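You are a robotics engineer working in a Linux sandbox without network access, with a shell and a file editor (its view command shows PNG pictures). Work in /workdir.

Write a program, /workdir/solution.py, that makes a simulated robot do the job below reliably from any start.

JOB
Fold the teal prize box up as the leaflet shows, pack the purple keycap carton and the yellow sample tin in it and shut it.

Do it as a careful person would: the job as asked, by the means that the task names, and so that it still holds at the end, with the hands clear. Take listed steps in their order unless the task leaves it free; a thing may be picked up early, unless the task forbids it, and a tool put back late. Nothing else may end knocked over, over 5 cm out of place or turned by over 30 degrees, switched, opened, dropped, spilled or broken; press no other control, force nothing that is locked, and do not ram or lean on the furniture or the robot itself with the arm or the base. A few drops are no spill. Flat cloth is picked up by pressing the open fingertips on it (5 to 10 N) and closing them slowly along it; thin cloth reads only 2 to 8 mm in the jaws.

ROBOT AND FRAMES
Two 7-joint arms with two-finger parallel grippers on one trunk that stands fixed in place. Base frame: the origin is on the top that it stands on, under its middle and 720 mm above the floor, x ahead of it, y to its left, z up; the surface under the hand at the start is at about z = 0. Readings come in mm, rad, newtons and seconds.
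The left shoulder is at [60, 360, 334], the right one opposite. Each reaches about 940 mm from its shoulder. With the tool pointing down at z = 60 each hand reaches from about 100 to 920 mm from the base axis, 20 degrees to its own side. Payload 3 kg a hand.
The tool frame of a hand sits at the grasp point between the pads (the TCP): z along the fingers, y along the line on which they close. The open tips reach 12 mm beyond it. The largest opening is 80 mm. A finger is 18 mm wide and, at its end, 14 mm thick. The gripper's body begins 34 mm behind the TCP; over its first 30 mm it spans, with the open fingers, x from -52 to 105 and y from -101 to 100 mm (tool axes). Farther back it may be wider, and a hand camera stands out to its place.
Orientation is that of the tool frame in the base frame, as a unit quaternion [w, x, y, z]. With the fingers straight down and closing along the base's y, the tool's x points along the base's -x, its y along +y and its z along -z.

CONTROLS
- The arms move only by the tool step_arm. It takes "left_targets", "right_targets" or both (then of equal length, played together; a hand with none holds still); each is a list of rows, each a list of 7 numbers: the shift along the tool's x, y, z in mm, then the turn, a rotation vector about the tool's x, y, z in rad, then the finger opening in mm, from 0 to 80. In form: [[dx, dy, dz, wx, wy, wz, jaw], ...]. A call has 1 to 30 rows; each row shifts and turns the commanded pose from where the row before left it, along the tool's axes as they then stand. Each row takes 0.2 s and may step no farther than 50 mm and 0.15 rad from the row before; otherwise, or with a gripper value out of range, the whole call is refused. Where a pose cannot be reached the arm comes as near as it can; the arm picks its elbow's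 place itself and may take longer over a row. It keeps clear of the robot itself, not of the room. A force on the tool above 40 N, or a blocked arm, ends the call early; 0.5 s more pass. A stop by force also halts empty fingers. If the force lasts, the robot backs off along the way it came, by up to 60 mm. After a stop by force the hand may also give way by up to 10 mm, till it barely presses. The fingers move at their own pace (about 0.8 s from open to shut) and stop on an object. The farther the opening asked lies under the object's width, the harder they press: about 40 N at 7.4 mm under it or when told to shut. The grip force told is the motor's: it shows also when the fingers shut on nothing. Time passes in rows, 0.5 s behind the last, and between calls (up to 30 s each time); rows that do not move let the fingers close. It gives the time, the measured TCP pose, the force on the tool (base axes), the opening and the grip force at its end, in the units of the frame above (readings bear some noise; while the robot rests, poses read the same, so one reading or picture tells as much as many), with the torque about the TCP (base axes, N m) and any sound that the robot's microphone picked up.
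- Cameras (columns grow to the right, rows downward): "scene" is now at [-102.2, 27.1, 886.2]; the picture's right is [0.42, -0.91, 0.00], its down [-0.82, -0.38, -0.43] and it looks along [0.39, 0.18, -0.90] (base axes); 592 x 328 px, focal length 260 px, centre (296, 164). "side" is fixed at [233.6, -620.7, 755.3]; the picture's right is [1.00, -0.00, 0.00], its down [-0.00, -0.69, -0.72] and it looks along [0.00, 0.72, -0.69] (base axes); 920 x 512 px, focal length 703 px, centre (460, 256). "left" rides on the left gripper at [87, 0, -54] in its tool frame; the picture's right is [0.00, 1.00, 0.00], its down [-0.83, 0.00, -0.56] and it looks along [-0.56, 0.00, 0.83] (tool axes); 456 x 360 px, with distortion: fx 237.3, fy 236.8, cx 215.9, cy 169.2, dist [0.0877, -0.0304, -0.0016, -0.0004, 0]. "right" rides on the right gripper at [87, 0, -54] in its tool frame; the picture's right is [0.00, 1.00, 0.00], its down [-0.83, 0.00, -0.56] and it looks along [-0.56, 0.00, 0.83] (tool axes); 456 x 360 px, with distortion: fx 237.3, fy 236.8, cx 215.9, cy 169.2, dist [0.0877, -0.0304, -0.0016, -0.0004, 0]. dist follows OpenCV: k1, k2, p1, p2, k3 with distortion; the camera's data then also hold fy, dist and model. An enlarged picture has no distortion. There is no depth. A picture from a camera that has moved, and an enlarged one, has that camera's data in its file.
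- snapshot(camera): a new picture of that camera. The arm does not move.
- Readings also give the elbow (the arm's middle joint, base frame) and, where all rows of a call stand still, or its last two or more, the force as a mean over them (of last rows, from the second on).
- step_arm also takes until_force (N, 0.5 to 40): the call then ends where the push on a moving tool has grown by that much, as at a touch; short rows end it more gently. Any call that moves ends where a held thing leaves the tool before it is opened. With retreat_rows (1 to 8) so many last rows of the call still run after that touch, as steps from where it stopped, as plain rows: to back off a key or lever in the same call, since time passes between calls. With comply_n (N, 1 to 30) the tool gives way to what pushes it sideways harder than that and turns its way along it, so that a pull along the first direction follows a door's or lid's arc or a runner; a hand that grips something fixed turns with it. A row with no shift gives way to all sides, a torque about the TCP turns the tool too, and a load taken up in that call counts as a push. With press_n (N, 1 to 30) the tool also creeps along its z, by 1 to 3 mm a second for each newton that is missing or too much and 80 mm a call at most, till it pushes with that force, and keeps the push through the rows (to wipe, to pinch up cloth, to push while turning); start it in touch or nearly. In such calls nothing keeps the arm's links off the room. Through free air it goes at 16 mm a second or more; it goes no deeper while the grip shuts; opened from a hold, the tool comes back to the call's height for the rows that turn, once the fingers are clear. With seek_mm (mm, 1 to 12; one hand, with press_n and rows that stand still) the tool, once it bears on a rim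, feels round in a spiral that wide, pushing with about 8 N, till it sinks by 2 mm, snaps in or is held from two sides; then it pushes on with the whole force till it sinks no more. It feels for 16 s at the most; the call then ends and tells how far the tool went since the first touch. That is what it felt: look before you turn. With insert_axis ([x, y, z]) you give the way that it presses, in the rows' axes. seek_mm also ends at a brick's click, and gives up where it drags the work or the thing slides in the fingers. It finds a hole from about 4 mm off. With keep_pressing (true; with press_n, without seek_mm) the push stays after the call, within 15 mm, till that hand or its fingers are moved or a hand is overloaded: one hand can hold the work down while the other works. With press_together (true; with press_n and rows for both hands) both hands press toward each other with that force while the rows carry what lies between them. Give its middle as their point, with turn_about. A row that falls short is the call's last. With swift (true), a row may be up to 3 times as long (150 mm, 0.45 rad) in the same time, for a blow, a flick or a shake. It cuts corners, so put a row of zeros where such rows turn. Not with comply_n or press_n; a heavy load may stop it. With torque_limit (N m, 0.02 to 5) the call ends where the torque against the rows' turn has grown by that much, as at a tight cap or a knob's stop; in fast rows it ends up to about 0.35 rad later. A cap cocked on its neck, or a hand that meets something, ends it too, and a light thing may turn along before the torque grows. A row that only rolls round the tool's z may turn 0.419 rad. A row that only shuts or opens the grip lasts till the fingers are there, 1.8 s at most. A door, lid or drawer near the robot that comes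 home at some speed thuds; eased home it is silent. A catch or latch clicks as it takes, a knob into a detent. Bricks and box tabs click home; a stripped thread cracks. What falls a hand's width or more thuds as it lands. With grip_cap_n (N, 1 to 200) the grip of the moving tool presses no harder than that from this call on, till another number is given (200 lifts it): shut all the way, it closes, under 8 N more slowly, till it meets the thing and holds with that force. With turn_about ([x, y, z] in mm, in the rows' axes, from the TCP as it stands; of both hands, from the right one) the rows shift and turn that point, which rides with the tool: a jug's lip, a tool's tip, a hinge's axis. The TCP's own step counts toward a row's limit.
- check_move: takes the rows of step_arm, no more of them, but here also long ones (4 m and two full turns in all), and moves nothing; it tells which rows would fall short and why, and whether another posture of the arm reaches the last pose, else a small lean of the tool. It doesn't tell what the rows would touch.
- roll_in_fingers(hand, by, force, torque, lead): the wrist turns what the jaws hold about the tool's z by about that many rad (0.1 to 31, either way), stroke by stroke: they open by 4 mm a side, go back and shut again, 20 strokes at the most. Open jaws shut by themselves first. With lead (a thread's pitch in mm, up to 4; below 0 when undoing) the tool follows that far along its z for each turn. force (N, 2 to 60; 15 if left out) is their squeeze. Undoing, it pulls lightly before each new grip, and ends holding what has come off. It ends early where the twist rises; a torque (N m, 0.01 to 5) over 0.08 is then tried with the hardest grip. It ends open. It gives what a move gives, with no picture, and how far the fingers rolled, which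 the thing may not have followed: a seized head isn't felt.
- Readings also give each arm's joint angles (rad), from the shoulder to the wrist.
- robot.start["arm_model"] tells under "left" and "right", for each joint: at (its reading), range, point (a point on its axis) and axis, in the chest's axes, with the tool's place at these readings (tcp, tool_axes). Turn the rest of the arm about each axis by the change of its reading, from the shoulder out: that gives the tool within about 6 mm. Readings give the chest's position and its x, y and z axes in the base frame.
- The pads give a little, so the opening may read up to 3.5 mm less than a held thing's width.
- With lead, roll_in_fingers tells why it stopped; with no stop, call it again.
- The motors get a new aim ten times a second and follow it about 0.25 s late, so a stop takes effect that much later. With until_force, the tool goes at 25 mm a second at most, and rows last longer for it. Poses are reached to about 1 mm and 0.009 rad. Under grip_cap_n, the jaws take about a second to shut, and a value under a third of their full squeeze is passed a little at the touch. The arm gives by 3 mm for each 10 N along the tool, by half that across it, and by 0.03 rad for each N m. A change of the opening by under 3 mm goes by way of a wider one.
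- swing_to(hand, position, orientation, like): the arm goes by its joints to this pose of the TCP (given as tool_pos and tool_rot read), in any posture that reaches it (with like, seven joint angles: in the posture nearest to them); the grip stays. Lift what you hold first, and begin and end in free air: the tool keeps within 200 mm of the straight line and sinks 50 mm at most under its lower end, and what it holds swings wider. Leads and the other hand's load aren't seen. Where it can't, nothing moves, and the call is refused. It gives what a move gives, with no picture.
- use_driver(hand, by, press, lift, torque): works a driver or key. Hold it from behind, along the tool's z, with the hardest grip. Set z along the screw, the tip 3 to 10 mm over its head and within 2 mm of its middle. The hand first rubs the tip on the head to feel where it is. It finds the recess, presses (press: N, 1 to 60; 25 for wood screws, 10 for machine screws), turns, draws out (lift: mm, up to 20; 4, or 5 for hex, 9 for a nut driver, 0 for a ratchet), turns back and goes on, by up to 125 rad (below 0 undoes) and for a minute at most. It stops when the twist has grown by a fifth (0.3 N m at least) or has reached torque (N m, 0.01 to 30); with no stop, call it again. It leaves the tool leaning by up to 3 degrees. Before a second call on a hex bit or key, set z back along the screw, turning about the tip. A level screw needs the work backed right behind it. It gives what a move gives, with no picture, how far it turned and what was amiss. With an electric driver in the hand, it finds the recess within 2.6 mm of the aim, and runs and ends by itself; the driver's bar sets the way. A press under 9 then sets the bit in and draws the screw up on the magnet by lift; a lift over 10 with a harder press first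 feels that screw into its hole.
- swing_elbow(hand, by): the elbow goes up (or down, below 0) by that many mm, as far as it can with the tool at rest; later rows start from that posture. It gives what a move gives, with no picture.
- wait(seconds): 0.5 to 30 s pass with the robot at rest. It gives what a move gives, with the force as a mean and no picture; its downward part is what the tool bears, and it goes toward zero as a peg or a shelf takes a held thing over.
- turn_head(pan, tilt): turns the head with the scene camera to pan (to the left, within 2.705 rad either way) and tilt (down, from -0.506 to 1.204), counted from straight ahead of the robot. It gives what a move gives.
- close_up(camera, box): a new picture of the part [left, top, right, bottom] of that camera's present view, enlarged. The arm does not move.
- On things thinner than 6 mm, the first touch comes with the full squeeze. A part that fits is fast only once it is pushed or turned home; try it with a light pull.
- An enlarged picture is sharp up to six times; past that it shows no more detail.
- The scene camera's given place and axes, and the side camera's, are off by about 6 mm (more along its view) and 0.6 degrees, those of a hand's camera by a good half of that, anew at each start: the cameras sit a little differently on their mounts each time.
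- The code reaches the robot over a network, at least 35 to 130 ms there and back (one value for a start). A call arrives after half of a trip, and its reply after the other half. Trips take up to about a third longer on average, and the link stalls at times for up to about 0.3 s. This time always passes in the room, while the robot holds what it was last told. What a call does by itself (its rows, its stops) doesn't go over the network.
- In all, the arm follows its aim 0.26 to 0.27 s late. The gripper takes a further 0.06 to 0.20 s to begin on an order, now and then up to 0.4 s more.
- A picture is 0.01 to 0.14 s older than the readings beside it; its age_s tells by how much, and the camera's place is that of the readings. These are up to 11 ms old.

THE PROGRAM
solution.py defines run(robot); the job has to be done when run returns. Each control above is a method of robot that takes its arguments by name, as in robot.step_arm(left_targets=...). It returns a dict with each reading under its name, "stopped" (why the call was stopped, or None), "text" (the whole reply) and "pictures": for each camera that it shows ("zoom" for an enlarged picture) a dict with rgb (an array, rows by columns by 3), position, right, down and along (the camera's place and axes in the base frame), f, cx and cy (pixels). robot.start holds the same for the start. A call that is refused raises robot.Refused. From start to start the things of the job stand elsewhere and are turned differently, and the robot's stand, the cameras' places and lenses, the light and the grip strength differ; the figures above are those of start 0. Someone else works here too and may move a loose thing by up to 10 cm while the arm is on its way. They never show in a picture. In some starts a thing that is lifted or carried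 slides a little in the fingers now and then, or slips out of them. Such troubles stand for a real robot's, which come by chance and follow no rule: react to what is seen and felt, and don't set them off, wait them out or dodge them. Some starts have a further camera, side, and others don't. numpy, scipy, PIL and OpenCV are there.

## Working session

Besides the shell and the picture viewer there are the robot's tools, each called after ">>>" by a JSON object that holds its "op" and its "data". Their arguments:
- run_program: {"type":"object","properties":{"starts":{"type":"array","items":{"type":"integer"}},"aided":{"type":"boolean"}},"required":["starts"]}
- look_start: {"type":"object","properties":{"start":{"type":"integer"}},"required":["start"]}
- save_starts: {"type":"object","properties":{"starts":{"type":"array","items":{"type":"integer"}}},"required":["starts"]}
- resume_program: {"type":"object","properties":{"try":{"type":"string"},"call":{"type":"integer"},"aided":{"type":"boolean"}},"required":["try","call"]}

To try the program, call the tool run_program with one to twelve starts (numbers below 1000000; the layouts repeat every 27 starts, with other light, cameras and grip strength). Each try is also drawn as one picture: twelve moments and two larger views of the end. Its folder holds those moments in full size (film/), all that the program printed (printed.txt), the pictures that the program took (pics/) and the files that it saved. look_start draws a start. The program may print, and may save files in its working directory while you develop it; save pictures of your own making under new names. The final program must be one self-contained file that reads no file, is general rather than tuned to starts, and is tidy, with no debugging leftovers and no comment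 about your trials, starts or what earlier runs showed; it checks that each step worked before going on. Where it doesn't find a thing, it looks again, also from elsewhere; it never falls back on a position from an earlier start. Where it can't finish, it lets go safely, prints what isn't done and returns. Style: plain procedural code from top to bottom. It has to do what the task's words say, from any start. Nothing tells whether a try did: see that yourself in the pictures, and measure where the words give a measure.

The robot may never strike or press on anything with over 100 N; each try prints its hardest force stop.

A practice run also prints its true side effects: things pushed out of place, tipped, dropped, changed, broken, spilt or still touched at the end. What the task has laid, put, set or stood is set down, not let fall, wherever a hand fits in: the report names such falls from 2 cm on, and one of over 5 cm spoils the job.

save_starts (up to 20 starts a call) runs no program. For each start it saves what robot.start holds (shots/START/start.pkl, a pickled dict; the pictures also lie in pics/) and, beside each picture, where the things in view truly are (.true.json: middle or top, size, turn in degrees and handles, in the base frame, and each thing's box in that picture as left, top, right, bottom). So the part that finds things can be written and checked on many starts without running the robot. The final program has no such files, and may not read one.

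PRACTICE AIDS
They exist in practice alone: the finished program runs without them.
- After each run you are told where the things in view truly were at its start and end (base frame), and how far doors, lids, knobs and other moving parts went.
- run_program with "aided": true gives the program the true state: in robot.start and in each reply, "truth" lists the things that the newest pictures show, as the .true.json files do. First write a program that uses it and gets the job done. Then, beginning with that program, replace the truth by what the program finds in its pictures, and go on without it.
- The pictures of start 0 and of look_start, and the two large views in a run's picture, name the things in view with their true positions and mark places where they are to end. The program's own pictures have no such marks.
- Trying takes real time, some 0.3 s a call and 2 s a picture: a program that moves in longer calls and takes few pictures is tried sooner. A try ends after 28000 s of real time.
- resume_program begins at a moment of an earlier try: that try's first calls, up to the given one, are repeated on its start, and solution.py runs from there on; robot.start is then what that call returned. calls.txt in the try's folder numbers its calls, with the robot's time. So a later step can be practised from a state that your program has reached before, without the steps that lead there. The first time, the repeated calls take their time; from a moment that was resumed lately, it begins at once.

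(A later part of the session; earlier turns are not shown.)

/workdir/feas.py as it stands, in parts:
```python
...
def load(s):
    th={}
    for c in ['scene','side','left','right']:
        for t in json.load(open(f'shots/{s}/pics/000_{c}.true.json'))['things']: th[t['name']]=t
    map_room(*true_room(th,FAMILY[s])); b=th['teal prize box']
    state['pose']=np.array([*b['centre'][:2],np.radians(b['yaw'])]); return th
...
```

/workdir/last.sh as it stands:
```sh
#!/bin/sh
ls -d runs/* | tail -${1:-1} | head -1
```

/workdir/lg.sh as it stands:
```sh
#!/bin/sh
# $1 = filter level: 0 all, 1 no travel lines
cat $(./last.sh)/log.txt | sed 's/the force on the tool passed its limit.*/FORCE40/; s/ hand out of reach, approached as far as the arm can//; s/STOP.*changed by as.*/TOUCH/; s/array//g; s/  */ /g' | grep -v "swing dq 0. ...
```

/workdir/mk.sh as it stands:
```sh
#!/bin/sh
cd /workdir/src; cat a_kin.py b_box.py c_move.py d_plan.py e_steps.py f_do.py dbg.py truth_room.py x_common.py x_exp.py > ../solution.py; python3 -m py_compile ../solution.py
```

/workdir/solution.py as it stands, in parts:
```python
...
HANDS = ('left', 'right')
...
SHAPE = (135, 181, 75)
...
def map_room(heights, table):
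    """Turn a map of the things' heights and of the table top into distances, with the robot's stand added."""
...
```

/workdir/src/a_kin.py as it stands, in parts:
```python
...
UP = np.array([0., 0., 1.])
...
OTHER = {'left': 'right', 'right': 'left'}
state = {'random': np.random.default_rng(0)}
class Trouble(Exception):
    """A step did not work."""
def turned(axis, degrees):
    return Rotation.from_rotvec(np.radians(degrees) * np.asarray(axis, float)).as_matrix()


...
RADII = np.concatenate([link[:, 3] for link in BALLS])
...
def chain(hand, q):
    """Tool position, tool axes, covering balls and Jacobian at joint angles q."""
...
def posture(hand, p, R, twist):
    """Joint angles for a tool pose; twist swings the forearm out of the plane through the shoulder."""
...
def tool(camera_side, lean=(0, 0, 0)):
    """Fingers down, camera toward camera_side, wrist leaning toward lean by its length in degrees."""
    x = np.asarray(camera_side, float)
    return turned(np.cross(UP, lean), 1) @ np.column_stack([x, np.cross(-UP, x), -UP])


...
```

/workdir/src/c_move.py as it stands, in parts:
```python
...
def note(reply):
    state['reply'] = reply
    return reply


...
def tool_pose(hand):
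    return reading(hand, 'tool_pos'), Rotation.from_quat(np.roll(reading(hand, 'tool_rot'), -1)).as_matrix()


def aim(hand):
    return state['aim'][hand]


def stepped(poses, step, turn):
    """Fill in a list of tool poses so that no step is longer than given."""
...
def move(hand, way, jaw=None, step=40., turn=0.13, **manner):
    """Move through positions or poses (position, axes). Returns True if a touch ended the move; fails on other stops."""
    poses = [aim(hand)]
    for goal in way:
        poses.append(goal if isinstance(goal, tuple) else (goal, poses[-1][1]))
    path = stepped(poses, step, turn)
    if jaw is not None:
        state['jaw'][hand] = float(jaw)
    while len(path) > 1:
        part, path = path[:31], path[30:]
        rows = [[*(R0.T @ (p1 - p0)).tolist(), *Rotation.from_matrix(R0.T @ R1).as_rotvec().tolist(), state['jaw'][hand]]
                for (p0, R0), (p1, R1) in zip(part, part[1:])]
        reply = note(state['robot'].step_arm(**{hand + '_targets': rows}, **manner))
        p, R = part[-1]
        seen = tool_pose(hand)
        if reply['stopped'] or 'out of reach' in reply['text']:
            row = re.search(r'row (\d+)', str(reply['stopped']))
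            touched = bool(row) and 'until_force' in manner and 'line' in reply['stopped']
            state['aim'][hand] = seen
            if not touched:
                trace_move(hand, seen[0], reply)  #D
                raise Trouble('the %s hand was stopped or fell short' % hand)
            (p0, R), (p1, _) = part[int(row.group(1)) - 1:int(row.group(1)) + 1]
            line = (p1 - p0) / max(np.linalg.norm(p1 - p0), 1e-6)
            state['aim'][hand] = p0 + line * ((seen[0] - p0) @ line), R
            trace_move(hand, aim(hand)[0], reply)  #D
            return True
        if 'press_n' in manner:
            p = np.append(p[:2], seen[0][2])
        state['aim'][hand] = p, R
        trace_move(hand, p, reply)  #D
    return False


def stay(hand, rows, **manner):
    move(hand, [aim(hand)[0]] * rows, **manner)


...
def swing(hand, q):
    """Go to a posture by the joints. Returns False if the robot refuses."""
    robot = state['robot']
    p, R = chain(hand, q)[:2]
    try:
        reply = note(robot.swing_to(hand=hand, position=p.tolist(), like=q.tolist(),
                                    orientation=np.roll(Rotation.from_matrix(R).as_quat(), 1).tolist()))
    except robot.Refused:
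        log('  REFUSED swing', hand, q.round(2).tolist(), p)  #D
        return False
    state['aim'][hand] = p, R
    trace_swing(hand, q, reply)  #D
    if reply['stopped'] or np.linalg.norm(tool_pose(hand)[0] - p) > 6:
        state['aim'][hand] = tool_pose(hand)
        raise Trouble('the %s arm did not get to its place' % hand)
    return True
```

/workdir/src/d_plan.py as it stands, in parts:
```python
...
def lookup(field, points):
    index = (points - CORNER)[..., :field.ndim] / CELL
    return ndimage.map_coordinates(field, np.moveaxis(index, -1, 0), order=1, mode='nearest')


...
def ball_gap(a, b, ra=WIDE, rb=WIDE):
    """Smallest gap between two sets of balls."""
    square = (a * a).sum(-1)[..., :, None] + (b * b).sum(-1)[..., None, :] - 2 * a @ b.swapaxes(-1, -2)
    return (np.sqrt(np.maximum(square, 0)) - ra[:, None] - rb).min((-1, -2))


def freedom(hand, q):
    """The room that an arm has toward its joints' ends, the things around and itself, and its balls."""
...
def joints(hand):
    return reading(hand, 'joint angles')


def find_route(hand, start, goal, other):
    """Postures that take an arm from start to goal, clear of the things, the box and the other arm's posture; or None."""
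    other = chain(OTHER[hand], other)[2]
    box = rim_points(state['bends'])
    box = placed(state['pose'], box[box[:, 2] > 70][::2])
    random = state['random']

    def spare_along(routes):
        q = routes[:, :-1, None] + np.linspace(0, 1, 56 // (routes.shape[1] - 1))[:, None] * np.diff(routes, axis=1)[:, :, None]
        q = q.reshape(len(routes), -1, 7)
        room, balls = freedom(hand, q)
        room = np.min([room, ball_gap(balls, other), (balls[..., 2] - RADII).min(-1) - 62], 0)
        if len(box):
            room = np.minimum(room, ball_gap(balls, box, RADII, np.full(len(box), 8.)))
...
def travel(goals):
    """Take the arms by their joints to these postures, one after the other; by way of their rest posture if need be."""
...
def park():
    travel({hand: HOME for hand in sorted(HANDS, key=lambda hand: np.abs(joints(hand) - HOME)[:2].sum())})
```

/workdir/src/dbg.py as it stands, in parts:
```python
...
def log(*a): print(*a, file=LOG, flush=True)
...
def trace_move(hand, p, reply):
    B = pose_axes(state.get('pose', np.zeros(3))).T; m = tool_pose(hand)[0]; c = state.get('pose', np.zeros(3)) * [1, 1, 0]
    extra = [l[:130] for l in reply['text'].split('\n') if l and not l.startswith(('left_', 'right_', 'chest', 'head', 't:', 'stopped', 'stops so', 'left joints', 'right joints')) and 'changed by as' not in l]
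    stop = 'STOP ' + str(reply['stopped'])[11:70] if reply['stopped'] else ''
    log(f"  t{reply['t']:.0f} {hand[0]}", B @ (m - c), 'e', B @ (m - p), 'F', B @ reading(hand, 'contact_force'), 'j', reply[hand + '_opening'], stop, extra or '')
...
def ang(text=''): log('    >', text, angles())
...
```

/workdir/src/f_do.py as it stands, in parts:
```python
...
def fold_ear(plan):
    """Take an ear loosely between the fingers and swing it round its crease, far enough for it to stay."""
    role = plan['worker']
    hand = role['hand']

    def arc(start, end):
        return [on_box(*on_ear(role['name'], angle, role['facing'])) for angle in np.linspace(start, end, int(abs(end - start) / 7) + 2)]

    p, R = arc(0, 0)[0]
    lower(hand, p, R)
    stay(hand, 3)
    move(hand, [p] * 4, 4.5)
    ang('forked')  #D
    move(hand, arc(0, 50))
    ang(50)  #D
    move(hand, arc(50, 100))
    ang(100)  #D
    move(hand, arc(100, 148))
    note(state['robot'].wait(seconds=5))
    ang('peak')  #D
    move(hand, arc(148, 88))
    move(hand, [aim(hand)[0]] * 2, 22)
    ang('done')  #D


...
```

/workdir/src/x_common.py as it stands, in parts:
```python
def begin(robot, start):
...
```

>>> {"op": "resume_program", "data": {"try": "029_start23", "call": 275, "aided": true}}

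```text
start 23: the program crashed; ended at 724 s after 70 calls; force stops 0; side effects: none; picture: runs/033_start23/film.png
truly, at the start (base frame, mm): teal prize box middle [121.0, 161.0, 2.0], turned -83.0 degrees; purple keycap carton middle [94.0, 625.0, 16.0], turned -34.0 degrees; teal prize box inside top [122.0, 161.0, 3.0], turned -83.0 degrees; yellow sample tin middle [162.0, 579.0, 16.0], turned -34.0 degrees; prizes board middle [121.0, 593.0, 4.0], turned -34.0 degrees; leaflet middle [648.0, 267.0, 133.0], turned -90.0 degrees; teal prize box right lid wing middle [336.0, 80.0, 2.0], turned to 0.0 degrees (shut 90.0, open 0.0); teal prize box lid flap middle [413.0, 195.0, 2.0], turned to -0.0 degrees (shut 90.0, open 0.0); orange t-shirt middle [358.0, 668.0, 28.0]; teal t-shirt middle [606.0, -289.0, 28.0]; teal prize box lid middle [321.0, 184.0, 2.0], turned to -0.0 degrees (shut 90.0, open 0.0); folded purple t-shirt middle [370.0, -281.0, 31.0], turned -89.0 degrees; teal prize box right back ear middle [236.0, 57.0, 2.0], turned to 0.0 degrees (shut 90.0, open 0.0); folded purple t-shirt middle [364.0, -276.0, 10.0], turned -91.0 degrees
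truly, at the end (base frame, mm): teal prize box middle [321.0, 0.0, 2.0], turned 80.0 degrees; purple keycap carton middle [94.0, 625.0, 16.0], turned -34.0 degrees; teal prize box inside top [320.0, 0.0, 3.0], turned 80.0 degrees; yellow sample tin middle [162.0, 579.0, 16.0], turned -34.0 degrees; teal prize box back wall middle [220.0, 18.0, 2.0], turned to -0.1 degrees (shut 90.0, open 0.0); teal prize box lid middle [123.0, 35.0, 2.0], turned to 0.0 degrees (shut 90.0, open 0.0); teal prize box right back ear middle [237.0, 111.0, 28.0], turned to -0.8 degrees (shut 90.0, open 0.0); teal prize box left back ear middle [204.0, -78.0, 27.0], turned to -7.1 degrees (shut 90.0, open 0.0); teal prize box left lid wing middle [102.0, -68.0, 2.0], turned to 0.2 degrees (shut 90.0, open 0.0); teal prize box right lid wing middle [138.0, 139.0, 2.0], turned to 0.3 degrees (shut 90.0, open 0.0); teal prize box lid flap middle [31.0, 51.0, 2.0], turned to 0.1 degrees (shut 90.0, open 0.0); teal prize box left front ear middle [385.0, -78.0, 33.0], turned to 84.8 degrees (shut 90.0, open 0.0); teal prize box left side middle [305.0, -93.0, 28.0], turned to 80.2 degrees (shut 90.0, open 0.0); teal prize box right side middle [338.0, 93.0, 28.0], turned to 79.9 degrees (shut 90.0, open 0.0); teal prize box inner wall middle [481.0, -28.0, 9.0], turned to -0.9 degrees (shut 90.0, open 0.0); teal prize box wall top middle [452.0, -23.0, 7.0], turned to -1.2 degrees (shut 90.0, open 0.0)
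truly, parts that move: teal prize box right lid wing turns from 90 (shut) to 0 (open) degrees: 0 at the start, 0 to 0.3 on the way, 0.3 at the end; teal prize box lid flap turns from 90 (shut) to 0 (open) degrees: -0 at the start, -0 to 0.1 on the way, 0.1 at the end; teal prize box lid turns from 90 (shut) to 0 (open) degrees: -0 at the start, -0 to 0.2 on the way, 0 at the end; teal prize box right back ear turns from 90 (shut) to 0 (open) degrees: 0 at the start, -0.8 to 0 on the way, -0.8 at the end; teal prize box inner wall turns from 90 (shut) to 0 (open) degrees: -0.9 at the start, -0.9 to -0.9 on the way, -0.9 at the end; teal prize box wall top turns from 90 (shut) to 0 (open) degrees: -1.2 at the start, -1.2 to -1.2 on the way, -1.2 at the end; teal prize box right front ear turns from 90 (shut) to 0 (open) degrees: -4.4 at the start, -4.4 to 143.1 on the way, 83 at the end; teal prize box left front ear turns from 90 (shut) to 0 (open) degrees: -7.2 at the start, -7.2 to 145.6 on the way, 84.8 at the end
Traceback (most recent call last):
  File "solution.py", line 1030, in run
    do(step, fold_ear)
    ~~^^^^^^^^^^^^^^^^
  File "solution.py", line 1019, in do
    take_places(plan); act(plan); leave_places(plan); state['pose'] = true_pose(); state['bends'].update(true_bends())
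    ~~~~~~~~~~~^^^^^^
  File "solution.py", line 712, in take_places
    travel({role['hand']: role['q'][0] for role in sorted((holder, worker), key=lambda role: -np.abs(role['q'][0] - HOME)[:2].sum())})
    ~~~~~~^^^^^^^^^^^^^^^^^^^^^^^^^^^^^^^^^^^^^^^^^^^^^^^^^^^^^^^^^^^^^^^^^^^^^^^^^^^^^^^^^^^^^^^^^^^^^^^^^^^^^^^^^^^^^^^^^^^^^^^^^^^^
  File "solution.py", line 502, in travel
    raise Trouble('the arms have no free way')
<run_path>.Trouble: the arms have no free way
```

```bash
cd /workdir; ./lg.sh 1 200 | grep -v '> \(50\|100\|forked\)'
```

```text
 > SEE @[[304, 46, 2], 50, 0]
 > SEE @[[304, 46, 2], 50, 0]
PLAN fold_ear 22 {'holder': ('right', ([ 0., 200., 0.]), ([ 0., -1., 0.]), ([ 0., 0., -1.])), 'worker': ('left', ([0., 0., 0.]), ([0., 1., 0.]), ([-0.1, 0. , -1. ]))} 32.0
 t594 r swing dq 0.20 e [-0.4 -0.2 0.1] 
 t608 r [ 0.9 199.4 14.9] e [ 0.9 -0.6 0. ] F [-7.7 -3.7 24. ] j 76.1 
 > peak FW=6 IW=-1 LBE=-7 LFE=-7 LS=82 RBE=-1 RFE=143 RS=80 WT=-1 @[[304, 47, 2], 50, 0]
 > done FW=6 IW=-1 LBE=-7 LFE=-7 LS=82 RBE=-1 RFE=83 RS=80 WT=-1 @[[304, 47, 2], 50, 0]
PLACE [320. 0. 80.] 22.0 119.65522719378853 234
SLIDE left left side 4 [320. 0. 80.]
 > pinched FW=6 IW=-1 LBE=-7 LFE=-7 LS=90 RBE=-1 RFE=83 RS=80 WT=-1 @[[304, 46, 2], 50, 0]
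 t666 l [-102.5 -87.8 45.9] e [ 0.7 -0.6 0.4] F [-0.3 0.3 3.1] j 2.8 
 > let go FW=6 IW=-1 LBE=-7 LFE=-7 LS=83 RBE=-1 RFE=83 RS=80 WT=-1 @[[321, 0, 2], 80, 0]
 > SEE FW=6 IW=-1 LBE=-7 LFE=-7 LS=83 RBE=-1 RFE=83 RS=80 WT=-1 @[[321, 0, 2], 80, 0]
PLAN fold_ear 22 {'holder': ('left', ([ 0., 150., 0.]), ([ 0., -1., 0.]), ([ 0., 0., -1.])), 'worker': ('right', ([0., 0., 0.]), ([0., 1., 0.]), ([ 0.1, 0. , -1. ]))} 27.0
 t678 l swing dq 0.15 e [-0.9 -0. 0. ] 
 t689 l [ -0.9 150.3 15. ] e [-0.9 0.3 0. ] F [ 6.7 3.6 25. ] j 76.9 
 > peak FW=6 IW=-1 LBE=-7 LFE=145 LS=80 RBE=-1 RFE=83 RS=80 WT=-1 @[[321, 0, 2], 80, 0]
 > done FW=6 IW=-1 LBE=-7 LFE=85 LS=80 RBE=-1 RFE=83 RS=80 WT=-1 @[[321, 0, 2], 80, 0]
PLAN fold_ear 20 {'holder': ('left', ([ -0., -150., -0.]), ([ 0. , -1. , -0.3]), ([ 0. , 0.3, -1. ])), 'worker': ('right', ([0., 0., 0.]), ([0., 1., 0.]), ([-0.1, 0. , -1. ]))} 25.0
 REFUSED swing right [2.19, 0.35, -0.95, 2.29, 0.37, 0.8, 1.15] [225.2 112.9 150.6]
 REFUSED swing right [1.84, 0.39, -0.72, 2.18, 0.41, 0.8, 0.98] [285.8 127.3 144.2]
 REFUSED swing right [1.83, 0.43, -0.64, 2.16, 0.55, 0.74, 0.78] [257. 155.4 126. ]
 REFUSED swing right [1.84, 0.26, -0.72, 2.34, 0.38, 0.75, 0.97] [270.1 82.9 141.9]
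```

```bash
cd /workdir && grep -E "joint angles" runs/033_start23/full.txt | tail -14; ./lg.sh 0 | tail -12; grep "swing dq" runs/033_start23/log.txt | tail -12
```

```text
left_joint angles: [1.239, 0.333, -0.01, 2.805, -0.077, 0.0, -2.011]
right_joint angles: [0.014, 0.419, 0.536, 2.574, -0.764, 0.169, -0.103]
left_joint angles: [1.239, 0.333, -0.01, 2.805, -0.077, 0.0, -2.011]
right_joint angles: [0.012, 0.417, 0.538, 2.574, -0.763, 0.171, -0.105]
left_joint angles: [1.237, 0.333, -0.009, 2.805, -0.077, 0.002, -2.011]
right_joint angles: [-0.325, 0.255, 0.939, 2.646, -0.445, 0.283, -0.346]
left_joint angles: [1.159, 0.0, 0.087, 2.871, -0.01, 0.269, -2.059]
right_joint angles: [-0.323, 0.257, 0.935, 2.644, -0.445, 0.283, -0.346]
left_joint angles: [1.161, -0.04, 0.091, 2.876, 0.002, 0.304, -2.07]
right_joint angles: [-0.323, 0.257, 0.937, 2.644, -0.445, 0.283, -0.346]
left_joint angles: [1.161, -0.04, 0.091, 2.875, 0.002, 0.305, -2.068]
right_joint angles: [0.056, -0.216, -0.103, 2.368, -0.136, 1.012, -0.162]
left_joint angles: [1.159, -0.04, 0.091, 2.875, 0.002, 0.305, -2.07]
right_joint angles: [1.045, 0.063, -0.443, 2.332, 0.101, 0.904, 0.504]
 > peak FW=6 IW=-1 LBE=-7 LFE=145 LS=80 RBE=-1 RFE=83 RS=80 WT=-1 @[[321, 0, 2], 80, 0]
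 t710 r [-53.5 -75.4 46.9] e [ 0.4 -1. -0.8] F [0.5 0.3 0.1] j 3.8 
 t711 r [-53.1 -75.3 47.6] e [ 0.8 -0.8 -0.1] F [ 0.7 0.2 -0.1] j 21.6 
 > done FW=6 IW=-1 LBE=-7 LFE=85 LS=80 RBE=-1 RFE=83 RS=80 WT=-1 @[[321, 0, 2], 80, 0]
 t712 r [-54.1 -75.5 105.4] e [-0.2 -1.1 0.4] F [ 0.7 0. -0.7] j 21.6 
 t713 l [ -1.4 150.8 95.7] e [-1.4 0.8 -9.3] F [0.4 0.1 0.1] j 76.8 
 t714 l [ -0.7 151.3 104.8] e [-0.7 1.3 -0.2] F [-0. -0.3 0.3] j 76.8 
PLAN fold_ear 20 {'holder': ('left', ([ -0., -150., -0.]), ([ 0. , -1. , -0.3]), ([ 0. , 0.3, -1. ])), 'worker': ('right', ([0., 0., 0.]), ([0., 1., 0.]), ([-0.1, 0. , -1
 REFUSED swing right [2.19, 0.35, -0.95, 2.29, 0.37, 0.8, 1.15] [225.2 112.9 150.6]
 REFUSED swing right [1.84, 0.39, -0.72, 2.18, 0.41, 0.8, 0.98] [285.8 127.3 144.2]
 REFUSED swing right [1.83, 0.43, -0.64, 2.16, 0.55, 0.74, 0.78] [257. 155.4 126. ]
 REFUSED swing right [1.84, 0.26, -0.72, 2.34, 0.38, 0.75, 0.97] [270.1 82.9 141.9]
  t653 r swing dq 0.01 e [-0.7  0.  -0.1] 
  t654 l swing dq 0.00 e [-0.4  0.5  0.2] 
  t656 l swing dq 0.01 e [-0.4 -0.4  0.1] 
  t658 l swing dq 0.02 e [0.3 0.2 0. ] 
  t659 l swing dq 0.03 e [0.1 0.3 0.7] 
  t671 l swing dq 0.07 e [ 0.3  0.4 -0.1] 
  t673 l swing dq 0.01 e [-0.5  0.3 -0.1] 
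  t676 l swing dq 0.03 e [-0.5 -0.6  0.1] 
  t678 l swing dq 0.15 e [-0.9 -0.   0. ] 
  t681 r swing dq 0.02 e [-0.2  0.1 -0.3] 
  t719 r swing dq 0.01 e [-0.4  0.   0.1] 
  t722 r swing dq 0.09 e [0.4 0.6 0.4] 
```

```bash
cd /workdir && python3 - <<'E'
s=open('src/d_plan.py').read()
s=s.replace("""    other = chain(OTHER[hand], other)[2]
    box = rim""","""    other = chain(OTHER[hand], other)[2]
    if ball_gap(chain(hand, goal)[2], other) < 0:
        return None
    box = rim""")
open('src/d_plan.py','w').write(s)
s=open('src/c_move.py').read()
s=s.replace("""    except robot.Refused:
        log('  REFUSED swing', hand, q.round(2).tolist(), p)  #D""","""    except robot.Refused as why:  #D
        log('  REFUSED swing', hand, q.round(2).tolist(), joints(OTHER[hand]).tolist(), why)  #D
        return False  #D
    except robot.Refused:""")
open('src/c_move.py','w').write(s)
E
./mk.sh
```

```text
(no output)
```

>>> {"op": "resume_program", "data": {"try": "029_start23", "call": 275, "aided": true}}

```text
start 23: the program crashed; ended at 628 s after 21 calls; force stops 0; side effects: prize box lid is still touched; prize box right front ear is still touched; picture: runs/034_start23/film.png
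truly, at the start (base frame, mm): teal prize box middle [121.0, 161.0, 2.0], turned -83.0 degrees; purple keycap carton middle [94.0, 625.0, 16.0], turned -34.0 degrees; teal prize box inside top [122.0, 161.0, 3.0], turned -83.0 degrees; yellow sample tin middle [162.0, 579.0, 16.0], turned -34.0 degrees; prizes board middle [121.0, 593.0, 4.0], turned -34.0 degrees; leaflet middle [648.0, 267.0, 133.0], turned -90.0 degrees; teal prize box right lid wing middle [336.0, 80.0, 2.0], turned to 0.0 degrees (shut 90.0, open 0.0); teal prize box lid flap middle [413.0, 195.0, 2.0], turned to -0.0 degrees (shut 90.0, open 0.0); orange t-shirt middle [358.0, 668.0, 28.0]; teal t-shirt middle [606.0, -289.0, 28.0]; teal prize box lid middle [321.0, 184.0, 2.0], turned to -0.0 degrees (shut 90.0, open 0.0); folded purple t-shirt middle [370.0, -281.0, 31.0], turned -89.0 degrees; teal prize box right back ear middle [236.0, 57.0, 2.0], turned to 0.0 degrees (shut 90.0, open 0.0); folded purple t-shirt middle [364.0, -276.0, 10.0], turned -91.0 degrees
truly, at the end (base frame, mm): teal prize box middle [304.0, 47.0, 2.0], turned 50.0 degrees; purple keycap carton middle [94.0, 625.0, 16.0], turned -34.0 degrees; teal prize box inside top [303.0, 48.0, 3.0], turned 50.0 degrees; yellow sample tin middle [162.0, 579.0, 16.0], turned -34.0 degrees; teal prize box lid middle [150.0, 176.0, 1.0], turned to 0.3 degrees (shut 90.0, open 0.0); teal prize box right front ear middle [392.0, 65.0, 32.0], turned to 126.4 degrees (shut 90.0, open 0.0); teal prize box right side middle [364.0, 119.0, 28.0], turned to 80.7 degrees (shut 90.0, open 0.0); teal prize box front wall middle [383.0, -20.0, 5.0], turned to 5.6 degrees (shut 90.0, open 0.0); teal prize box lid flap middle [78.0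, 236.0, 2.0], turned to 0.1 degrees (shut 90.0, open 0.0); teal prize box back wall middle [225.0, 113.0, 2.0], turned to -0.2 degrees (shut 90.0, open 0.0); teal prize box right lid wing middle [215.0, 259.0, 2.0], turned to 0.1 degrees (shut 90.0, open 0.0); teal prize box left lid wing middle [80.0, 97.0, 2.0], turned to 0.2 degrees (shut 90.0, open 0.0); teal prize box wall top middle [406.0, -39.0, 7.0], turned to -1.2 degrees (shut 90.0, open 0.0); teal prize box inner wall middle [429.0, -57.0, 9.0], turned to -0.9 degrees (shut 90.0, open 0.0); teal prize box right back ear middle [286.0, 185.0, 28.0], turned to -0.8 degrees (shut 90.0, open 0.0); teal prize box left back ear middle [164.0, 38.0, 27.0], turned to -7.1 degrees (shut 90.0, open 0.0)
truly, parts that move: teal prize box right lid wing turns from 90 (shut) to 0 (open) degrees: 0 at the start, 0 to 0.1 on the way, 0.1 at the end; teal prize box lid flap turns from 90 (shut) to 0 (open) degrees: -0 at the start, -0 to 0.1 on the way, 0.1 at the end; teal prize box lid turns from 90 (shut) to 0 (open) degrees: -0 at the start, -0 to 0.3 on the way, 0.3 at the end; teal prize box right back ear turns from 90 (shut) to 0 (open) degrees: 0 at the start, -0.8 to 0 on the way, -0.8 at the end; teal prize box inner wall turns from 90 (shut) to 0 (open) degrees: -0.9 at the start, -0.9 to -0.9 on the way, -0.9 at the end; teal prize box wall top turns from 90 (shut) to 0 (open) degrees: -1.2 at the start, -1.2 to -1.2 on the way, -1.2 at the end; teal prize box right front ear turns from 90 (shut) to 0 (open) degrees: -4.4 at the start, -4.4 to 143.8 on the way, 126.4 at the end; teal prize box left front ear turns from 90 (shut) to 0 (open) degrees: -7.2 at the start, -7.2 to -7.2 on the way, -7.2 at the end
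Traceback (most recent call last):
  File "solution.py", line 1034, in run
    do(step, fold_ear)
    ~~^^^^^^^^^^^^^^^^
  File "solution.py", line 1023, in do
    take_places(plan); act(plan); leave_places(plan); state['pose'] = true_pose(); state['bends'].update(true_bends())
                       ~~~^^^^^^
  File "solution.py", line 864, in fold_ear
    move(hand, arc(148, 88))
    ~~~~^^^^^^^^^^^^^^^^^^^^
  File "solution.py", line 254, in move
    raise Trouble('the %s hand was stopped or fell short' % hand)
<run_path>.Trouble: the left hand was stopped or fell short
```

```bash
cd /workdir; ./lg.sh 1 200 | grep -v '> \(50\|100\|forked\)' | tail -n +18
```

```text
(no output)
```

```bash
cd /workdir && ./lg.sh 0 260 | tail -8; tail -48 runs/034_start23/full.txt | grep -vE "^(chest|head|$)" | cut -c1-250
```

```text
 > forked FW=2 IW=-1 LBE=-7 LFE=-7 LS=82 RBE=-1 RFE=1 RS=86 WT=-1 @[[304, 47, 2], 50, 0]
 t616 l [ 61.5 -99.1 46.4] e [-1.9 0.3 -0.1] F [ 1.2 -1.4 0.3] j 3.8 
 > 50 FW=6 IW=-1 LBE=-7 LFE=-7 LS=82 RBE=-1 RFE=50 RS=86 WT=-1 @[[304, 47, 2], 50, 0]
 t619 l [ 53.1 -64.1 48. ] e [-1.4 1.8 0.4] F [-0.2 -1.1 0.5] j 3.7 
 > 100 FW=6 IW=-1 LBE=-7 LFE=-7 LS=82 RBE=-1 RFE=101 RS=82 WT=-1 @[[304, 47, 2], 50, 0]
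 t621 l [ 70.9 -37.1 45.3] e [-2.1 1.1 -0. ] F [-1.8 3.5 0.9] j 4.6 
 > peak FW=6 IW=-1 LBE=-7 LFE=-7 LS=82 RBE=-1 RFE=144 RS=79 WT=-1 @[[304, 47, 2], 50, 0]
 t628 l [ 61.1 -46.7 46.4] e [0. 0. 0.] F [-0.5 0.3 0. ] j 4.3 STOP row 6 (left hand): the held thing left the tool; the comman 
left_tool_rot: [0.05, 0.996, -0.072, -0.035]
left_contact_force: [-4.0, 1.1, 1.7]
left_mean force: [-3.0, 0.87, 0.85]
left_wrist_torque: [-0.03, 0.02, 0.06]
left_opening: 4.5
left_grip_force: 2.7
left_joint angles: [-0.293, 0.517, 0.803, 2.559, -0.815, 0.339, -2.051]
left_elbow: [271.9, 363.6, 578.7]
right_tool_pos: [151.4, 175.0, 15.0]
right_tool_rot: [-0.001, 0.939, -0.343, -0.002]
right_contact_force: [-0.7, -5.9, 26.4]
right_mean force: [-0.49, -7.25, 25.69]
right_still pressing with: 26
right_wrist_torque: [-0.19, 0.08, -0.01]
right_opening: 75.8
right_grip_force: 0.5
right_joint angles: [1.347, 0.583, 0.047, 2.201, -0.066, 0.356, -0.995]
right_elbow: [109.9, -119.9, 552.0]
stops so far: 1, the hardest at 40 N 
t: 628.1
left_tool_pos: [379.0, 62.8, 46.4]
left_tool_rot: [0.043, 0.994, 0.09, -0.044]
left_contact_force: [-0.5, -0.2, 0.0]
left_wrist_torque: [-0.02, 0.06, 0.02]
left_opening: 4.3
left_grip_force: 1.4
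left_joint angles: [-0.206, 0.501, 0.761, 2.538, -0.719, 0.332, -1.773]
left_elbow: [271.3, 344.6, 584.4]
right_tool_pos: [151.4, 175.0, 15.0]
right_tool_rot: [-0.001, 0.939, -0.343, -0.002]
right_contact_force: [0.2, -8.4, 25.8]
right_still pressing with: 26
right_wrist_torque: [-0.23, 0.06, -0.02]
right_opening: 75.8
right_grip_force: 0.4
right_joint angles: [1.347, 0.583, 0.047, 2.201, -0.066, 0.356, -0.995]
right_elbow: [109.9, -119.9, 552.0]
left joints allow a turn about the tool's z of: [2.094, -5.061]
stops so far: 1, the hardest at 40 N
stopped in row 6 (left hand): the held thing left the tool; the commanded pose is now the measured one 
```

```bash
cd /workdir && python3 - <<'E'
s=open('src/c_move.py').read()
a=s.index("    while len(path) > 1:"); b=s.index("def stay")
s=s[:a]+'''    while len(path) > 1:
        part = path[:31]
        rows = [[*(R0.T @ (p1 - p0)).tolist(), *Rotation.from_matrix(R0.T @ R1).as_rotvec().tolist(), state['jaw'][hand]]
                for (p0, R0), (p1, R1) in zip(part, part[1:])]
        reply = note(state['robot'].step_arm(**{hand + '_targets': rows}, **manner))
        why = str(reply['stopped'] or '')
        row = int((re.findall(r'row (\\d+)', why) or [len(rows)])[0])
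        seen = state['aim'][hand] = tool_pose(hand)
        if 'left the tool' in why:
            path = stepped([seen] + (path[row + 1:] or path[-1:]), step, turn)
        elif 'until_force' in manner and 'line' in why:
            (p0, R), (p1, _) = part[row - 1:row + 1]
            line = (p1 - p0) / max(np.linalg.norm(p1 - p0), 1e-6)
            state['aim'][hand] = p0 + line * ((seen[0] - p0) @ line), R
            trace_move(hand, aim(hand)[0], reply)  #D
            return True
        elif why or 'out of reach' in reply['text']:
            trace_move(hand, seen[0], reply)  #D
            raise Trouble('the %s hand was stopped or fell short' % hand)
        else:
            p, R = part[-1]
            state['aim'][hand] = np.append(p[:2], seen[0][2]) if 'press_n' in manner else p, R
            path = path[30:]
        trace_move(hand, aim(hand)[0], reply)  #D
    return False


'''+s[b:]
open('src/c_move.py','w').write(s)
s=open('src/f_do.py').read()
s=s.replace("[p] * 4, 4.5)","[p] * 4, 5.5)")
s=s.replace("""    move(hand, arc(0, 50))
    ang(50)  #D
    move(hand, arc(50, 100))
    ang(100)  #D
    move(hand, arc(100, 148))
""","""    move(hand, arc(0, 148))
""")
open('src/f_do.py','w').write(s)
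E
./mk.sh
```

```text
(no output)
```

>>> {"op": "resume_program", "data": {"try": "029_start23", "call": 275, "aided": true}}

```text
start 23: the program crashed; ended at 691 s after 49 calls; force stops 0; side effects: none; picture: runs/035_start23/film.png
truly, at the start (base frame, mm): teal prize box middle [121.0, 161.0, 2.0], turned -83.0 degrees; purple keycap carton middle [94.0, 625.0, 16.0], turned -34.0 degrees; teal prize box inside top [122.0, 161.0, 3.0], turned -83.0 degrees; yellow sample tin middle [162.0, 579.0, 16.0], turned -34.0 degrees; prizes board middle [121.0, 593.0, 4.0], turned -34.0 degrees; leaflet middle [648.0, 267.0, 133.0], turned -90.0 degrees; teal prize box right lid wing middle [336.0, 80.0, 2.0], turned to 0.0 degrees (shut 90.0, open 0.0); teal prize box lid flap middle [413.0, 195.0, 2.0], turned to -0.0 degrees (shut 90.0, open 0.0); orange t-shirt middle [358.0, 668.0, 28.0]; teal t-shirt middle [606.0, -289.0, 28.0]; teal prize box lid middle [321.0, 184.0, 2.0], turned to -0.0 degrees (shut 90.0, open 0.0); folded purple t-shirt middle [370.0, -281.0, 31.0], turned -89.0 degrees; teal prize box right back ear middle [236.0, 57.0, 2.0], turned to 0.0 degrees (shut 90.0, open 0.0); folded purple t-shirt middle [364.0, -276.0, 10.0], turned -91.0 degrees
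truly, at the end (base frame, mm): teal prize box middle [341.0, 120.0, 2.0], turned 90.0 degrees; purple keycap carton middle [94.0, 625.0, 16.0], turned -34.0 degrees; teal prize box inside top [339.0, 120.0, 3.0], turned 90.0 degrees; yellow sample tin middle [162.0, 579.0, 16.0], turned -34.0 degrees; teal prize box left front ear middle [443.0, 23.0, 27.0], turned to -7.2 degrees (shut 90.0, open 0.0); teal prize box right lid wing middle [136.0, 225.0, 2.0], turned to 0.2 degrees (shut 90.0, open 0.0); teal prize box lid middle [140.0, 119.0, 2.0], turned to -0.0 degrees (shut 90.0, open 0.0); teal prize box right back ear middle [238.0, 216.0, 27.0], turned to -0.8 degrees (shut 90.0, open 0.0); teal prize box wall top middle [474.0, 120.0, 7.0], turned to -1.2 degrees (shut 90.0, open 0.0); teal prize box left side middle [341.0, 27.0, 28.0], turned to 83.0 degrees (shut 90.0, open 0.0); teal prize box front wall middle [444.0, 120.0, 4.0], turned to 5.9 degrees (shut 90.0, open 0.0); teal prize box lid flap middle [46.0, 119.0, 2.0], turned to 0.1 degrees (shut 90.0, open 0.0); teal prize box back wall middle [238.0, 119.0, 2.0], turned to -0.0 degrees (shut 90.0, open 0.0); teal prize box inner wall middle [503.0, 120.0, 9.0], turned to -0.9 degrees (shut 90.0, open 0.0); teal prize box right front ear middle [418.0, 187.0, 34.0], turned to 82.4 degrees (shut 90.0, open 0.0); teal prize box left lid wing middle [136.0, 14.0, 2.0], turned to 0.2 degrees (shut 90.0, open 0.0)
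truly, parts that move: teal prize box right lid wing turns from 90 (shut) to 0 (open) degrees: 0 at the start, 0 to 0.2 on the way, 0.2 at the end; teal prize box lid flap turns from 90 (shut) to 0 (open) degrees: -0 at the start, -0 to 0.1 on the way, 0.1 at the end; teal prize box lid turns from 90 (shut) to 0 (open) degrees: -0 at the start, -0 to 0.2 on the way, -0 at the end; teal prize box right back ear turns from 90 (shut) to 0 (open) degrees: 0 at the start, -0.8 to 0 on the way, -0.8 at the end; teal prize box inner wall turns from 90 (shut) to 0 (open) degrees: -0.9 at the start, -0.9 to -0.9 on the way, -0.9 at the end; teal prize box wall top turns from 90 (shut) to 0 (open) degrees: -1.2 at the start, -1.2 to -1.2 on the way, -1.2 at the end; teal prize box right front ear turns from 90 (shut) to 0 (open) degrees: -4.4 at the start, -4.4 to 143.4 on the way, 82.4 at the end; teal prize box left front ear turns from 90 (shut) to 0 (open) degrees: -7.2 at the start, -7.2 to -7.2 on the way, -7.2 at the end
Traceback (most recent call last):
  File "solution.py", line 1031, in run
    do(step, fold_ear)
    ~~^^^^^^^^^^^^^^^^
  File "solution.py", line 1020, in do
    take_places(plan); act(plan); leave_places(plan); state['pose'] = true_pose(); state['bends'].update(true_bends())
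    ~~~~~~~~~~~^^^^^^
  File "solution.py", line 722, in take_places
    lower(hand, p + 4 * UP, R)
    ~~~~~^^^^^^^^^^^^^^^^^^^^^
  File "solution.py", line 281, in lower
    move(hand, [(p + 32 * UP, R), p + 20 * UP], jaw)
    ~~~~^^^^^^^^^^^^^^^^^^^^^^^^^^^^^^^^^^^^^^^^^^^^
  File "solution.py", line 259, in move
    raise Trouble('the %s hand was stopped or fell short' % hand)
<run_path>.Trouble: the right hand was stopped or fell short
```

```bash
cd /workdir; ./lg.sh 1 200 | grep -v '> \(50\|100\|forked\)' | tail -n +7
```

```text
 > done FW=6 IW=-1 LBE=-7 LFE=-7 LS=82 RBE=-1 RFE=82 RS=76 WT=-1 @[[304, 47, 2], 50, 0]
PLACE [340. 120. 90.] 22.0 166.16330712129007 237
SLIDE left left side 5 [340. 120. 90.]
 t656 l swing dq 0.26 e [-0.1 -0. 0.1] 
 > pinched FW=6 IW=-1 LBE=-7 LFE=-7 LS=90 RBE=-1 RFE=82 RS=76 WT=-1 @[[304, 46, 2], 50, 0]
 t665 l [ 10.2 -38.9 45.8] e [-0.3 -0.7 0.3] F [ 0.8 -0.1 3. ] j 3.0 
 > let go FW=6 IW=-1 LBE=-7 LFE=-7 LS=83 RBE=-1 RFE=82 RS=76 WT=-1 @[[341, 120, 2], 90, 0]
 > SEE FW=6 IW=-1 LBE=-7 LFE=-7 LS=83 RBE=-1 RFE=82 RS=76 WT=-1 @[[341, 120, 2], 90, 0]
PLAN fold_ear 21 {'holder': ('right', ([ 55., 200., 0.]), ([1., 0., 0.]), ([ 0., 0., -1.])), 'worker': ('left', ([0., 0., 0.]), ([ 0., -1., 0.]), ([ 0.1, 0. , -1. ]))} 25.0
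 t679 r swing dq 0.14 e [-0.2 0.5 -0.3] 
 t691 r [ 56.1 199.1 85.3] e [0. 0. 0.] F [-0.3 -0.3 0.1] j 75.9 ["right: row 1 (row 1: the arm would meet the robot's body; short by 8.0 mm and "]
```

```bash
cd /workdir && tail -24 runs/035_start23/full.txt | grep -E "joint angles|row|elbow|tool_pos" | cut -c1-300; grep -h -o "(row [0-9]*: [^;]*;" runs/*/full.txt | sed 's/row [0-9]*//' | sort | uniq -c; cat > tmp/t2.py <<'E'
import sys; sys.argv=['x']
exec(open('feas.py').read().split("if __name__")[0])
load(23)
import re
t=open('runs/035_start23/full.txt').read()
L=np.array(eval(re.findall(r'left_joint angles: (.*)',t)[-1]));R=np.array(eval(re.findall(r'right_joint angles: (.*)',t)[-1]))
a=chain('right',R)[2];b=chain('left',L)[2]
print(ball_gap(a,b), freedom('right',R)[0])
for i,(c,r) in enumerate(zip(a,RADII)): print(i,c,r,round(float(lookup(state['space'],c[None])[0]-r)), (np.linalg.norm(b-c,axis=1)-r-RADII).min().round(), (np.linalg.norm(b-c,axis=1)-r-RADII).argmin())
E
python3 tmp/t2.py
```

```text
left_tool_pos: [454.9, 25.5, 105.2]
left_joint angles: [0.115, 0.4, 0.588, 2.257, -0.501, 0.689, -2.054]
left_elbow: [239.6, 294.8, 598.2]
right_tool_pos: [141.9, 176.1, 85.3]
right_joint angles: [1.342, 0.407, 0.072, 2.244, -0.058, 0.492, -3.252]
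right_elbow: [100.3, -163.3, 589.6]
right hand out of reach, approached as far as the arm can: row 1 (row 1: the arm would meet the robot's body; short by 8.0 mm and 0.0 rad)
      3 (: joint 1, 4, 6 at its end (1 is at the shoulder);
      2 (: joint 1, 6 at its end (1 is at the shoulder);
      5 (: joint 4 at its end (1 is at the shoulder);
      1 (: joint 5, 6 at its end (1 is at the shoulder);
      1 (: the arm would meet the other arm;
     15 (: the arm would meet the robot's body;
24.172881911024717 26.646743774414062
0 [ 128.2 -375.9  334. ] 62.0 -67 357.0 15
1 [  74.6 -363.4  334. ] 62.0 -67 374.0 15
2 [  -8.2 -344.1  334. ] 62.0 -67 410.0 15
3 [  69.4 -319.5  430.4] 60.0 -55 357.0 15
4 [  75.3 -294.5  490.1] 60.0 7 354.0 15
5 [  80.6 -271.3  545.2] 60.0 67 355.0 14
6 [  66.  -211.7  576. ] 56.0 123 337.0 13
7 [  45.4 -154.8  593.4] 56.0 111 320.0 13
8 [ 154.  -172.1  590. ] 56.0 172 269.0 13
9 [ 129.1 -103.9  568.2] 58.0 140 222.0 13
10 [117.9 -42.7 537.8] 58.0 103 180.0 13
11 [121.1 -14.6 486. ] 57.0 94 144.0 13
12 [ 89.1  15.2 437.6] 48.0 63 158.0 13
13 [ 57.2  44.9 389.1] 40.0 38 150.0 2
14 [ 48.   70.7 343.3] 40.0 36 118.0 2
15 [ 52.9  97.7 292.2] 50.0 40 85.0 2
16 [102.6  92.1 292.2] 50.0 73 97.0 2
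17 [140.4  87.9 292.1] 48.0 104 111.0 14
18 [137.4 133.5 292.1] 48.0 91 74.0 2
19 [142.  174.2 328.2] 47.0 53 38.0 2
20 [142.2 176.2 272.2] 47.0 61 49.0 2
21 [142.2 176.3 223.2] 48.0 72 73.0 2
22 [142.1 176.3 180.2] 46.0 74 104.0 2
23 [ 70.1 176.4 147.2] 35.0 74 123.0 2
24 [114.1 176.3 147.2] 35.0 76 131.0 2
25 [170.1 176.3 147.1] 35.0 99 152.0 2
26 [214.1 176.2 147.1] 35.0 128 167.0 15
27 [142.2 262.3 145.2] 25.0 27 124.0 2
28 [142.2 231.3 173.2] 24.0 50 108.0 2
29 [142.  141.3 147.1] 23.0 123 171.0 2
30 [122.  176.3 103.2] 20.0 93 185.0 2
31 [162.  176.3 103.1] 20.0 110 198.0 2
32 [142.  176.3  85.2] 14.0 106 212.0 2
```

```bash
cd /workdir && cat > tmp/t3.py <<'E'
import sys,glob,re; sys.argv=['x']
exec(open('feas.py').read().split("if __name__")[0])
map_room(np.zeros(SHAPE[:2]),np.ones(SHAPE[:2],bool))
for f in sorted(glob.glob('runs/*/full.txt')):
  for t in open(f).read().split('\nt: '):
    m=re.search(r"(left|right) hand out of reach.*robot's body.*",t)
    if m and 'left_joint angles' in t:
        h=m.group(1)
        Q={k:np.array(eval(re.findall(k+r'_joint angles: (.*)',t)[-1])) for k in HANDS}
        a=chain(h,Q[h])[2]; b=chain(OTHER[h],Q[OTHER[h]])[2]
        g=lookup(state['space'],a)-RADII; g[:5]=999; i=g.argmin()
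        d=np.linalg.norm(a[:,None]-b,axis=2)-RADII[:,None]-RADII
        o=np.linalg.norm(a[:5,None]-a[15:],axis=2)-RADII[:5,None]-RADII[15:]
        print(f[5:8],h,a[-1],'stand',i,a[i],g[i].round(),'other',np.unravel_index(d.argmin(),d.shape),d.min().round(),'own',o.min().round(), m.group(0)[-30:])
E
python3 tmp/t3.py | sed 's/np.int64//g'; grep -l check_move runs/*/solution.py
```

```text
017 right [168.8  55.3 131. ] stand 13 [ -1.2  11.8 420.4] -17.0 other ((26), (20)) 84.0 own 179.0  short by 12.0 mm and 0.0 rad)
017 right [172.1 132.3 106.9] stand 10 [-32.4 -52.4 521.8] -27.0 other ((26), (26)) 34.0 own 259.0 ; short by 5.0 mm and 0.0 rad)
017 right [170.9 120.8 116. ] stand 12 [ -2.1  13.6 444.8] -24.0 other ((26), (21)) 43.0 own 245.0  short by 29.0 mm and 0.0 rad)
017 right [170.9 120.9 116.2] stand 12 [ -1.8  13.4 445.2] -24.0 other ((26), (21)) 43.0 own 244.0  short by 11.0 mm and 0.0 rad)
020 right [169.1  35.2 129.4] stand 13 [ -3.6  -1.  418. ] -21.0 other ((26), (20)) 81.0 own 161.0  short by 37.0 mm and 0.0 rad)
020 right [174.2 127.6  84.4] stand 10 [-28.9 -43.3 507.7] -31.0 other ((26), (21)) 7.0 own 262.0  short by 38.0 mm and 0.0 rad)
020 right [161.2 124.5  41.3] stand 10 [-15.9 -28.9 486.5] -33.0 other ((26), (26)) -18.0 own 274.0 ; short by 3.0 mm and 0.0 rad)
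020 right [163.9  99.8  89.8] stand 12 [  0.4   3.9 430.3] -23.0 other ((26), (26)) 31.0 own 228.0 ; short by 8.0 mm and 0.0 rad)
021 right [100.7  24.8  17.5] stand 27 [ 50.2  -9.7 102.6] -30.0 other ((19), (2)) 161.0 own 216.0 ; short by 2.0 mm and 0.0 rad)
021 right [133.5  53.6  15.2] stand 27 [52.1 25.4 75.1] -23.0 other ((19), (2)) 172.0 own 188.0 short by 1.0 mm and 0.017 rad)
021 right [133.1  53.6  15.1] stand 27 [51.8 25.4 75. ] -23.0 other ((19), (2)) 172.0 own 188.0 ; short by 1.0 mm and 0.0 rad)
021 right [137.2  39.7  14.8] stand 27 [60.1  1.2 74.6] -20.0 other ((19), (2)) 185.0 own 176.0 ; short by 3.0 mm and 0.0 rad)
021 right [118.9  25.1  14.9] stand 27 [ 47.2 -22.1  75. ] -28.0 other ((19), (2)) 196.0 own 161.0 short by 2.0 mm and 0.017 rad)
022 right [ 231.5 -245.2   51.1] stand 23 [ 159.9 -242.4  113.5] 43.0 other ((27), (29)) 45.0 own 37.0 ; short by 7.0 mm and 0.0 rad)
035 right [142.  176.3  85.2] stand 27 [142.2 262.3 145.2] 27.0 other ((19), (2)) 38.0 own 325.0 ; short by 8.0 mm and 0.0 rad)
runs/016_start11/solution.py
runs/025_start23/solution.py
```

```bash
cd /workdir && cp src/x_exp.py tmp/x_ears.py && cat > src/x_exp.py <<'E'


def run(robot):
    begin(robot, 23)
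    park()
    hand = 'right'
    q = posture(hand, np.array([280., 120, 130]), tool(U), 0.)
    travel({hand: q})
    def probe(tag, a, b, R):
        path = stepped([aim(hand), (np.append(a[:2], 130), R), (a, R)], 400, 1.) + [(b, R)]
        rows = [[*(R0.T @ (p1 - p0)).tolist(), *Rotation.from_matrix(R0.T @ R1).as_rotvec().tolist(), 76] for (p0, R0), (p1, R1) in zip(path, path[1:])]
        t = robot.check_move(right_targets=rows)['text']
        log(tag, len(rows), t.replace('\n', ' | ')[:330])
    c = np.array([60., 360, 0])
    for az in (-70, -40):
        d = turned(UP, az) @ U
        for z in (40, 85, 130):
            for name, x in (('cam', -d), ('box', d), ('palm', np.cross(UP, d))):
                probe(f'{az} {z} {name}', c + 330 * d + z * UP, c + 100 * d + z * UP, tool(x))
E
./mk.sh
```

```text
(no output)
```

>>> {"op": "run_program", "data": {"starts": [23], "aided": true}}

```text
start 23: the program ran to its end; ended at 15 s after 22 calls; force stops 0; side effects: none; picture: runs/036_start23/film.png
truly, at the start (base frame, mm): teal prize box middle [121.0, 161.0, 2.0], turned -83.0 degrees; purple keycap carton middle [94.0, 625.0, 16.0], turned -34.0 degrees; teal prize box inside top [122.0, 161.0, 3.0], turned -83.0 degrees; yellow sample tin middle [162.0, 579.0, 16.0], turned -34.0 degrees; prizes board middle [121.0, 593.0, 4.0], turned -34.0 degrees; leaflet middle [648.0, 267.0, 133.0], turned -90.0 degrees; teal prize box right lid wing middle [336.0, 80.0, 2.0], turned to 0.0 degrees (shut 90.0, open 0.0); teal prize box lid flap middle [413.0, 195.0, 2.0], turned to -0.0 degrees (shut 90.0, open 0.0); orange t-shirt middle [358.0, 668.0, 28.0]; teal t-shirt middle [606.0, -289.0, 28.0]; teal prize box lid middle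 [321.0, 184.0, 2.0], turned to -0.0 degrees (shut 90.0, open 0.0); folded purple t-shirt middle [370.0, -281.0, 31.0], turned -89.0 degrees; teal prize box right back ear middle [236.0, 57.0, 2.0], turned to 0.0 degrees (shut 90.0, open 0.0); folded purple t-shirt middle [364.0, -276.0, 10.0], turned -91.0 degrees
truly, at the end (base frame, mm): teal prize box middle [121.0, 161.0, 2.0], turned -83.0 degrees; purple keycap carton middle [94.0, 625.0, 16.0], turned -34.0 degrees; teal prize box inside top [122.0, 161.0, 3.0], turned -83.0 degrees; yellow sample tin middle [162.0, 579.0, 16.0], turned -34.0 degrees; teal prize box right lid wing middle [336.0, 80.0, 2.0], turned to 0.0 degrees (shut 90.0, open 0.0); teal prize box lid middle [321.0, 184.0, 2.0], turned to -0.0 degrees (shut 90.0, open 0.0); teal prize box back wall middle [223.0, 173.0, 2.0], turned to -0.0 degrees (shut 90.0, open 0.0); teal prize box right back ear middle [236.0, 57.0, 2.0], turned to 0.0 degrees (shut 90.0, open 0.0); teal prize box lid flap middle [413.0, 195.0, 2.0], turned to -0.0 degrees (shut 90.0, open 0.0); teal prize box right side middle [134.0, 45.0, 2.0], turned to -0.0 degrees (shut 90.0, open 0.0); teal prize box left lid wing middle [312.0, 289.0, 2.0], turned to 0.0 degrees (shut 90.0, open 0.0); teal prize box left back ear middle [209.0, 288.0, 2.0], turned to 0.0 degrees (shut 90.0, open 0.0); teal prize box left side middle [107.0, 276.0, 2.0], turned to -0.0 degrees (shut 90.0, open 0.0); teal prize box right front ear middle [32.0, 34.0, 2.0], turned to -0.0 degrees (shut 90.0, open 0.0); teal prize box front wall middle [18.0, 149.0, 2.0], turned to -0.0 degrees (shut 90.0, open 0.0); teal prize box wall top middle [-12.0, 146.0, 2.0], turned to -0.0 degrees (shut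 90.0, open 0.0)
truly, parts that move: teal prize box right lid wing turns from 90 (shut) to 0 (open) degrees: 0 at the start, 0 to 0 on the way, 0 at the end; teal prize box lid flap turns from 90 (shut) to 0 (open) degrees: -0 at the start, -0 to -0 on the way, -0 at the end; teal prize box lid turns from 90 (shut) to 0 (open) degrees: -0 at the start, -0 to -0 on the way, -0 at the end; teal prize box right back ear turns from 90 (shut) to 0 (open) degrees: 0 at the start, 0 to 0 on the way, 0 at the end; teal prize box back wall turns from 90 (shut) to 0 (open) degrees: -0 at the start, -0 to -0 on the way, -0 at the end; teal prize box right side turns from 90 (shut) to 0 (open) degrees: -0 at the start, -0 to -0 on the way, -0 at the end; teal prize box left lid wing turns from 90 (shut) to 0 (open) degrees: 0 at the start, 0 to 0 on the way, 0 at the end; teal prize box left back ear turns from 90 (shut) to 0 (open) degrees: 0 at the start, 0 to 0 on the way, 0 at the end
```

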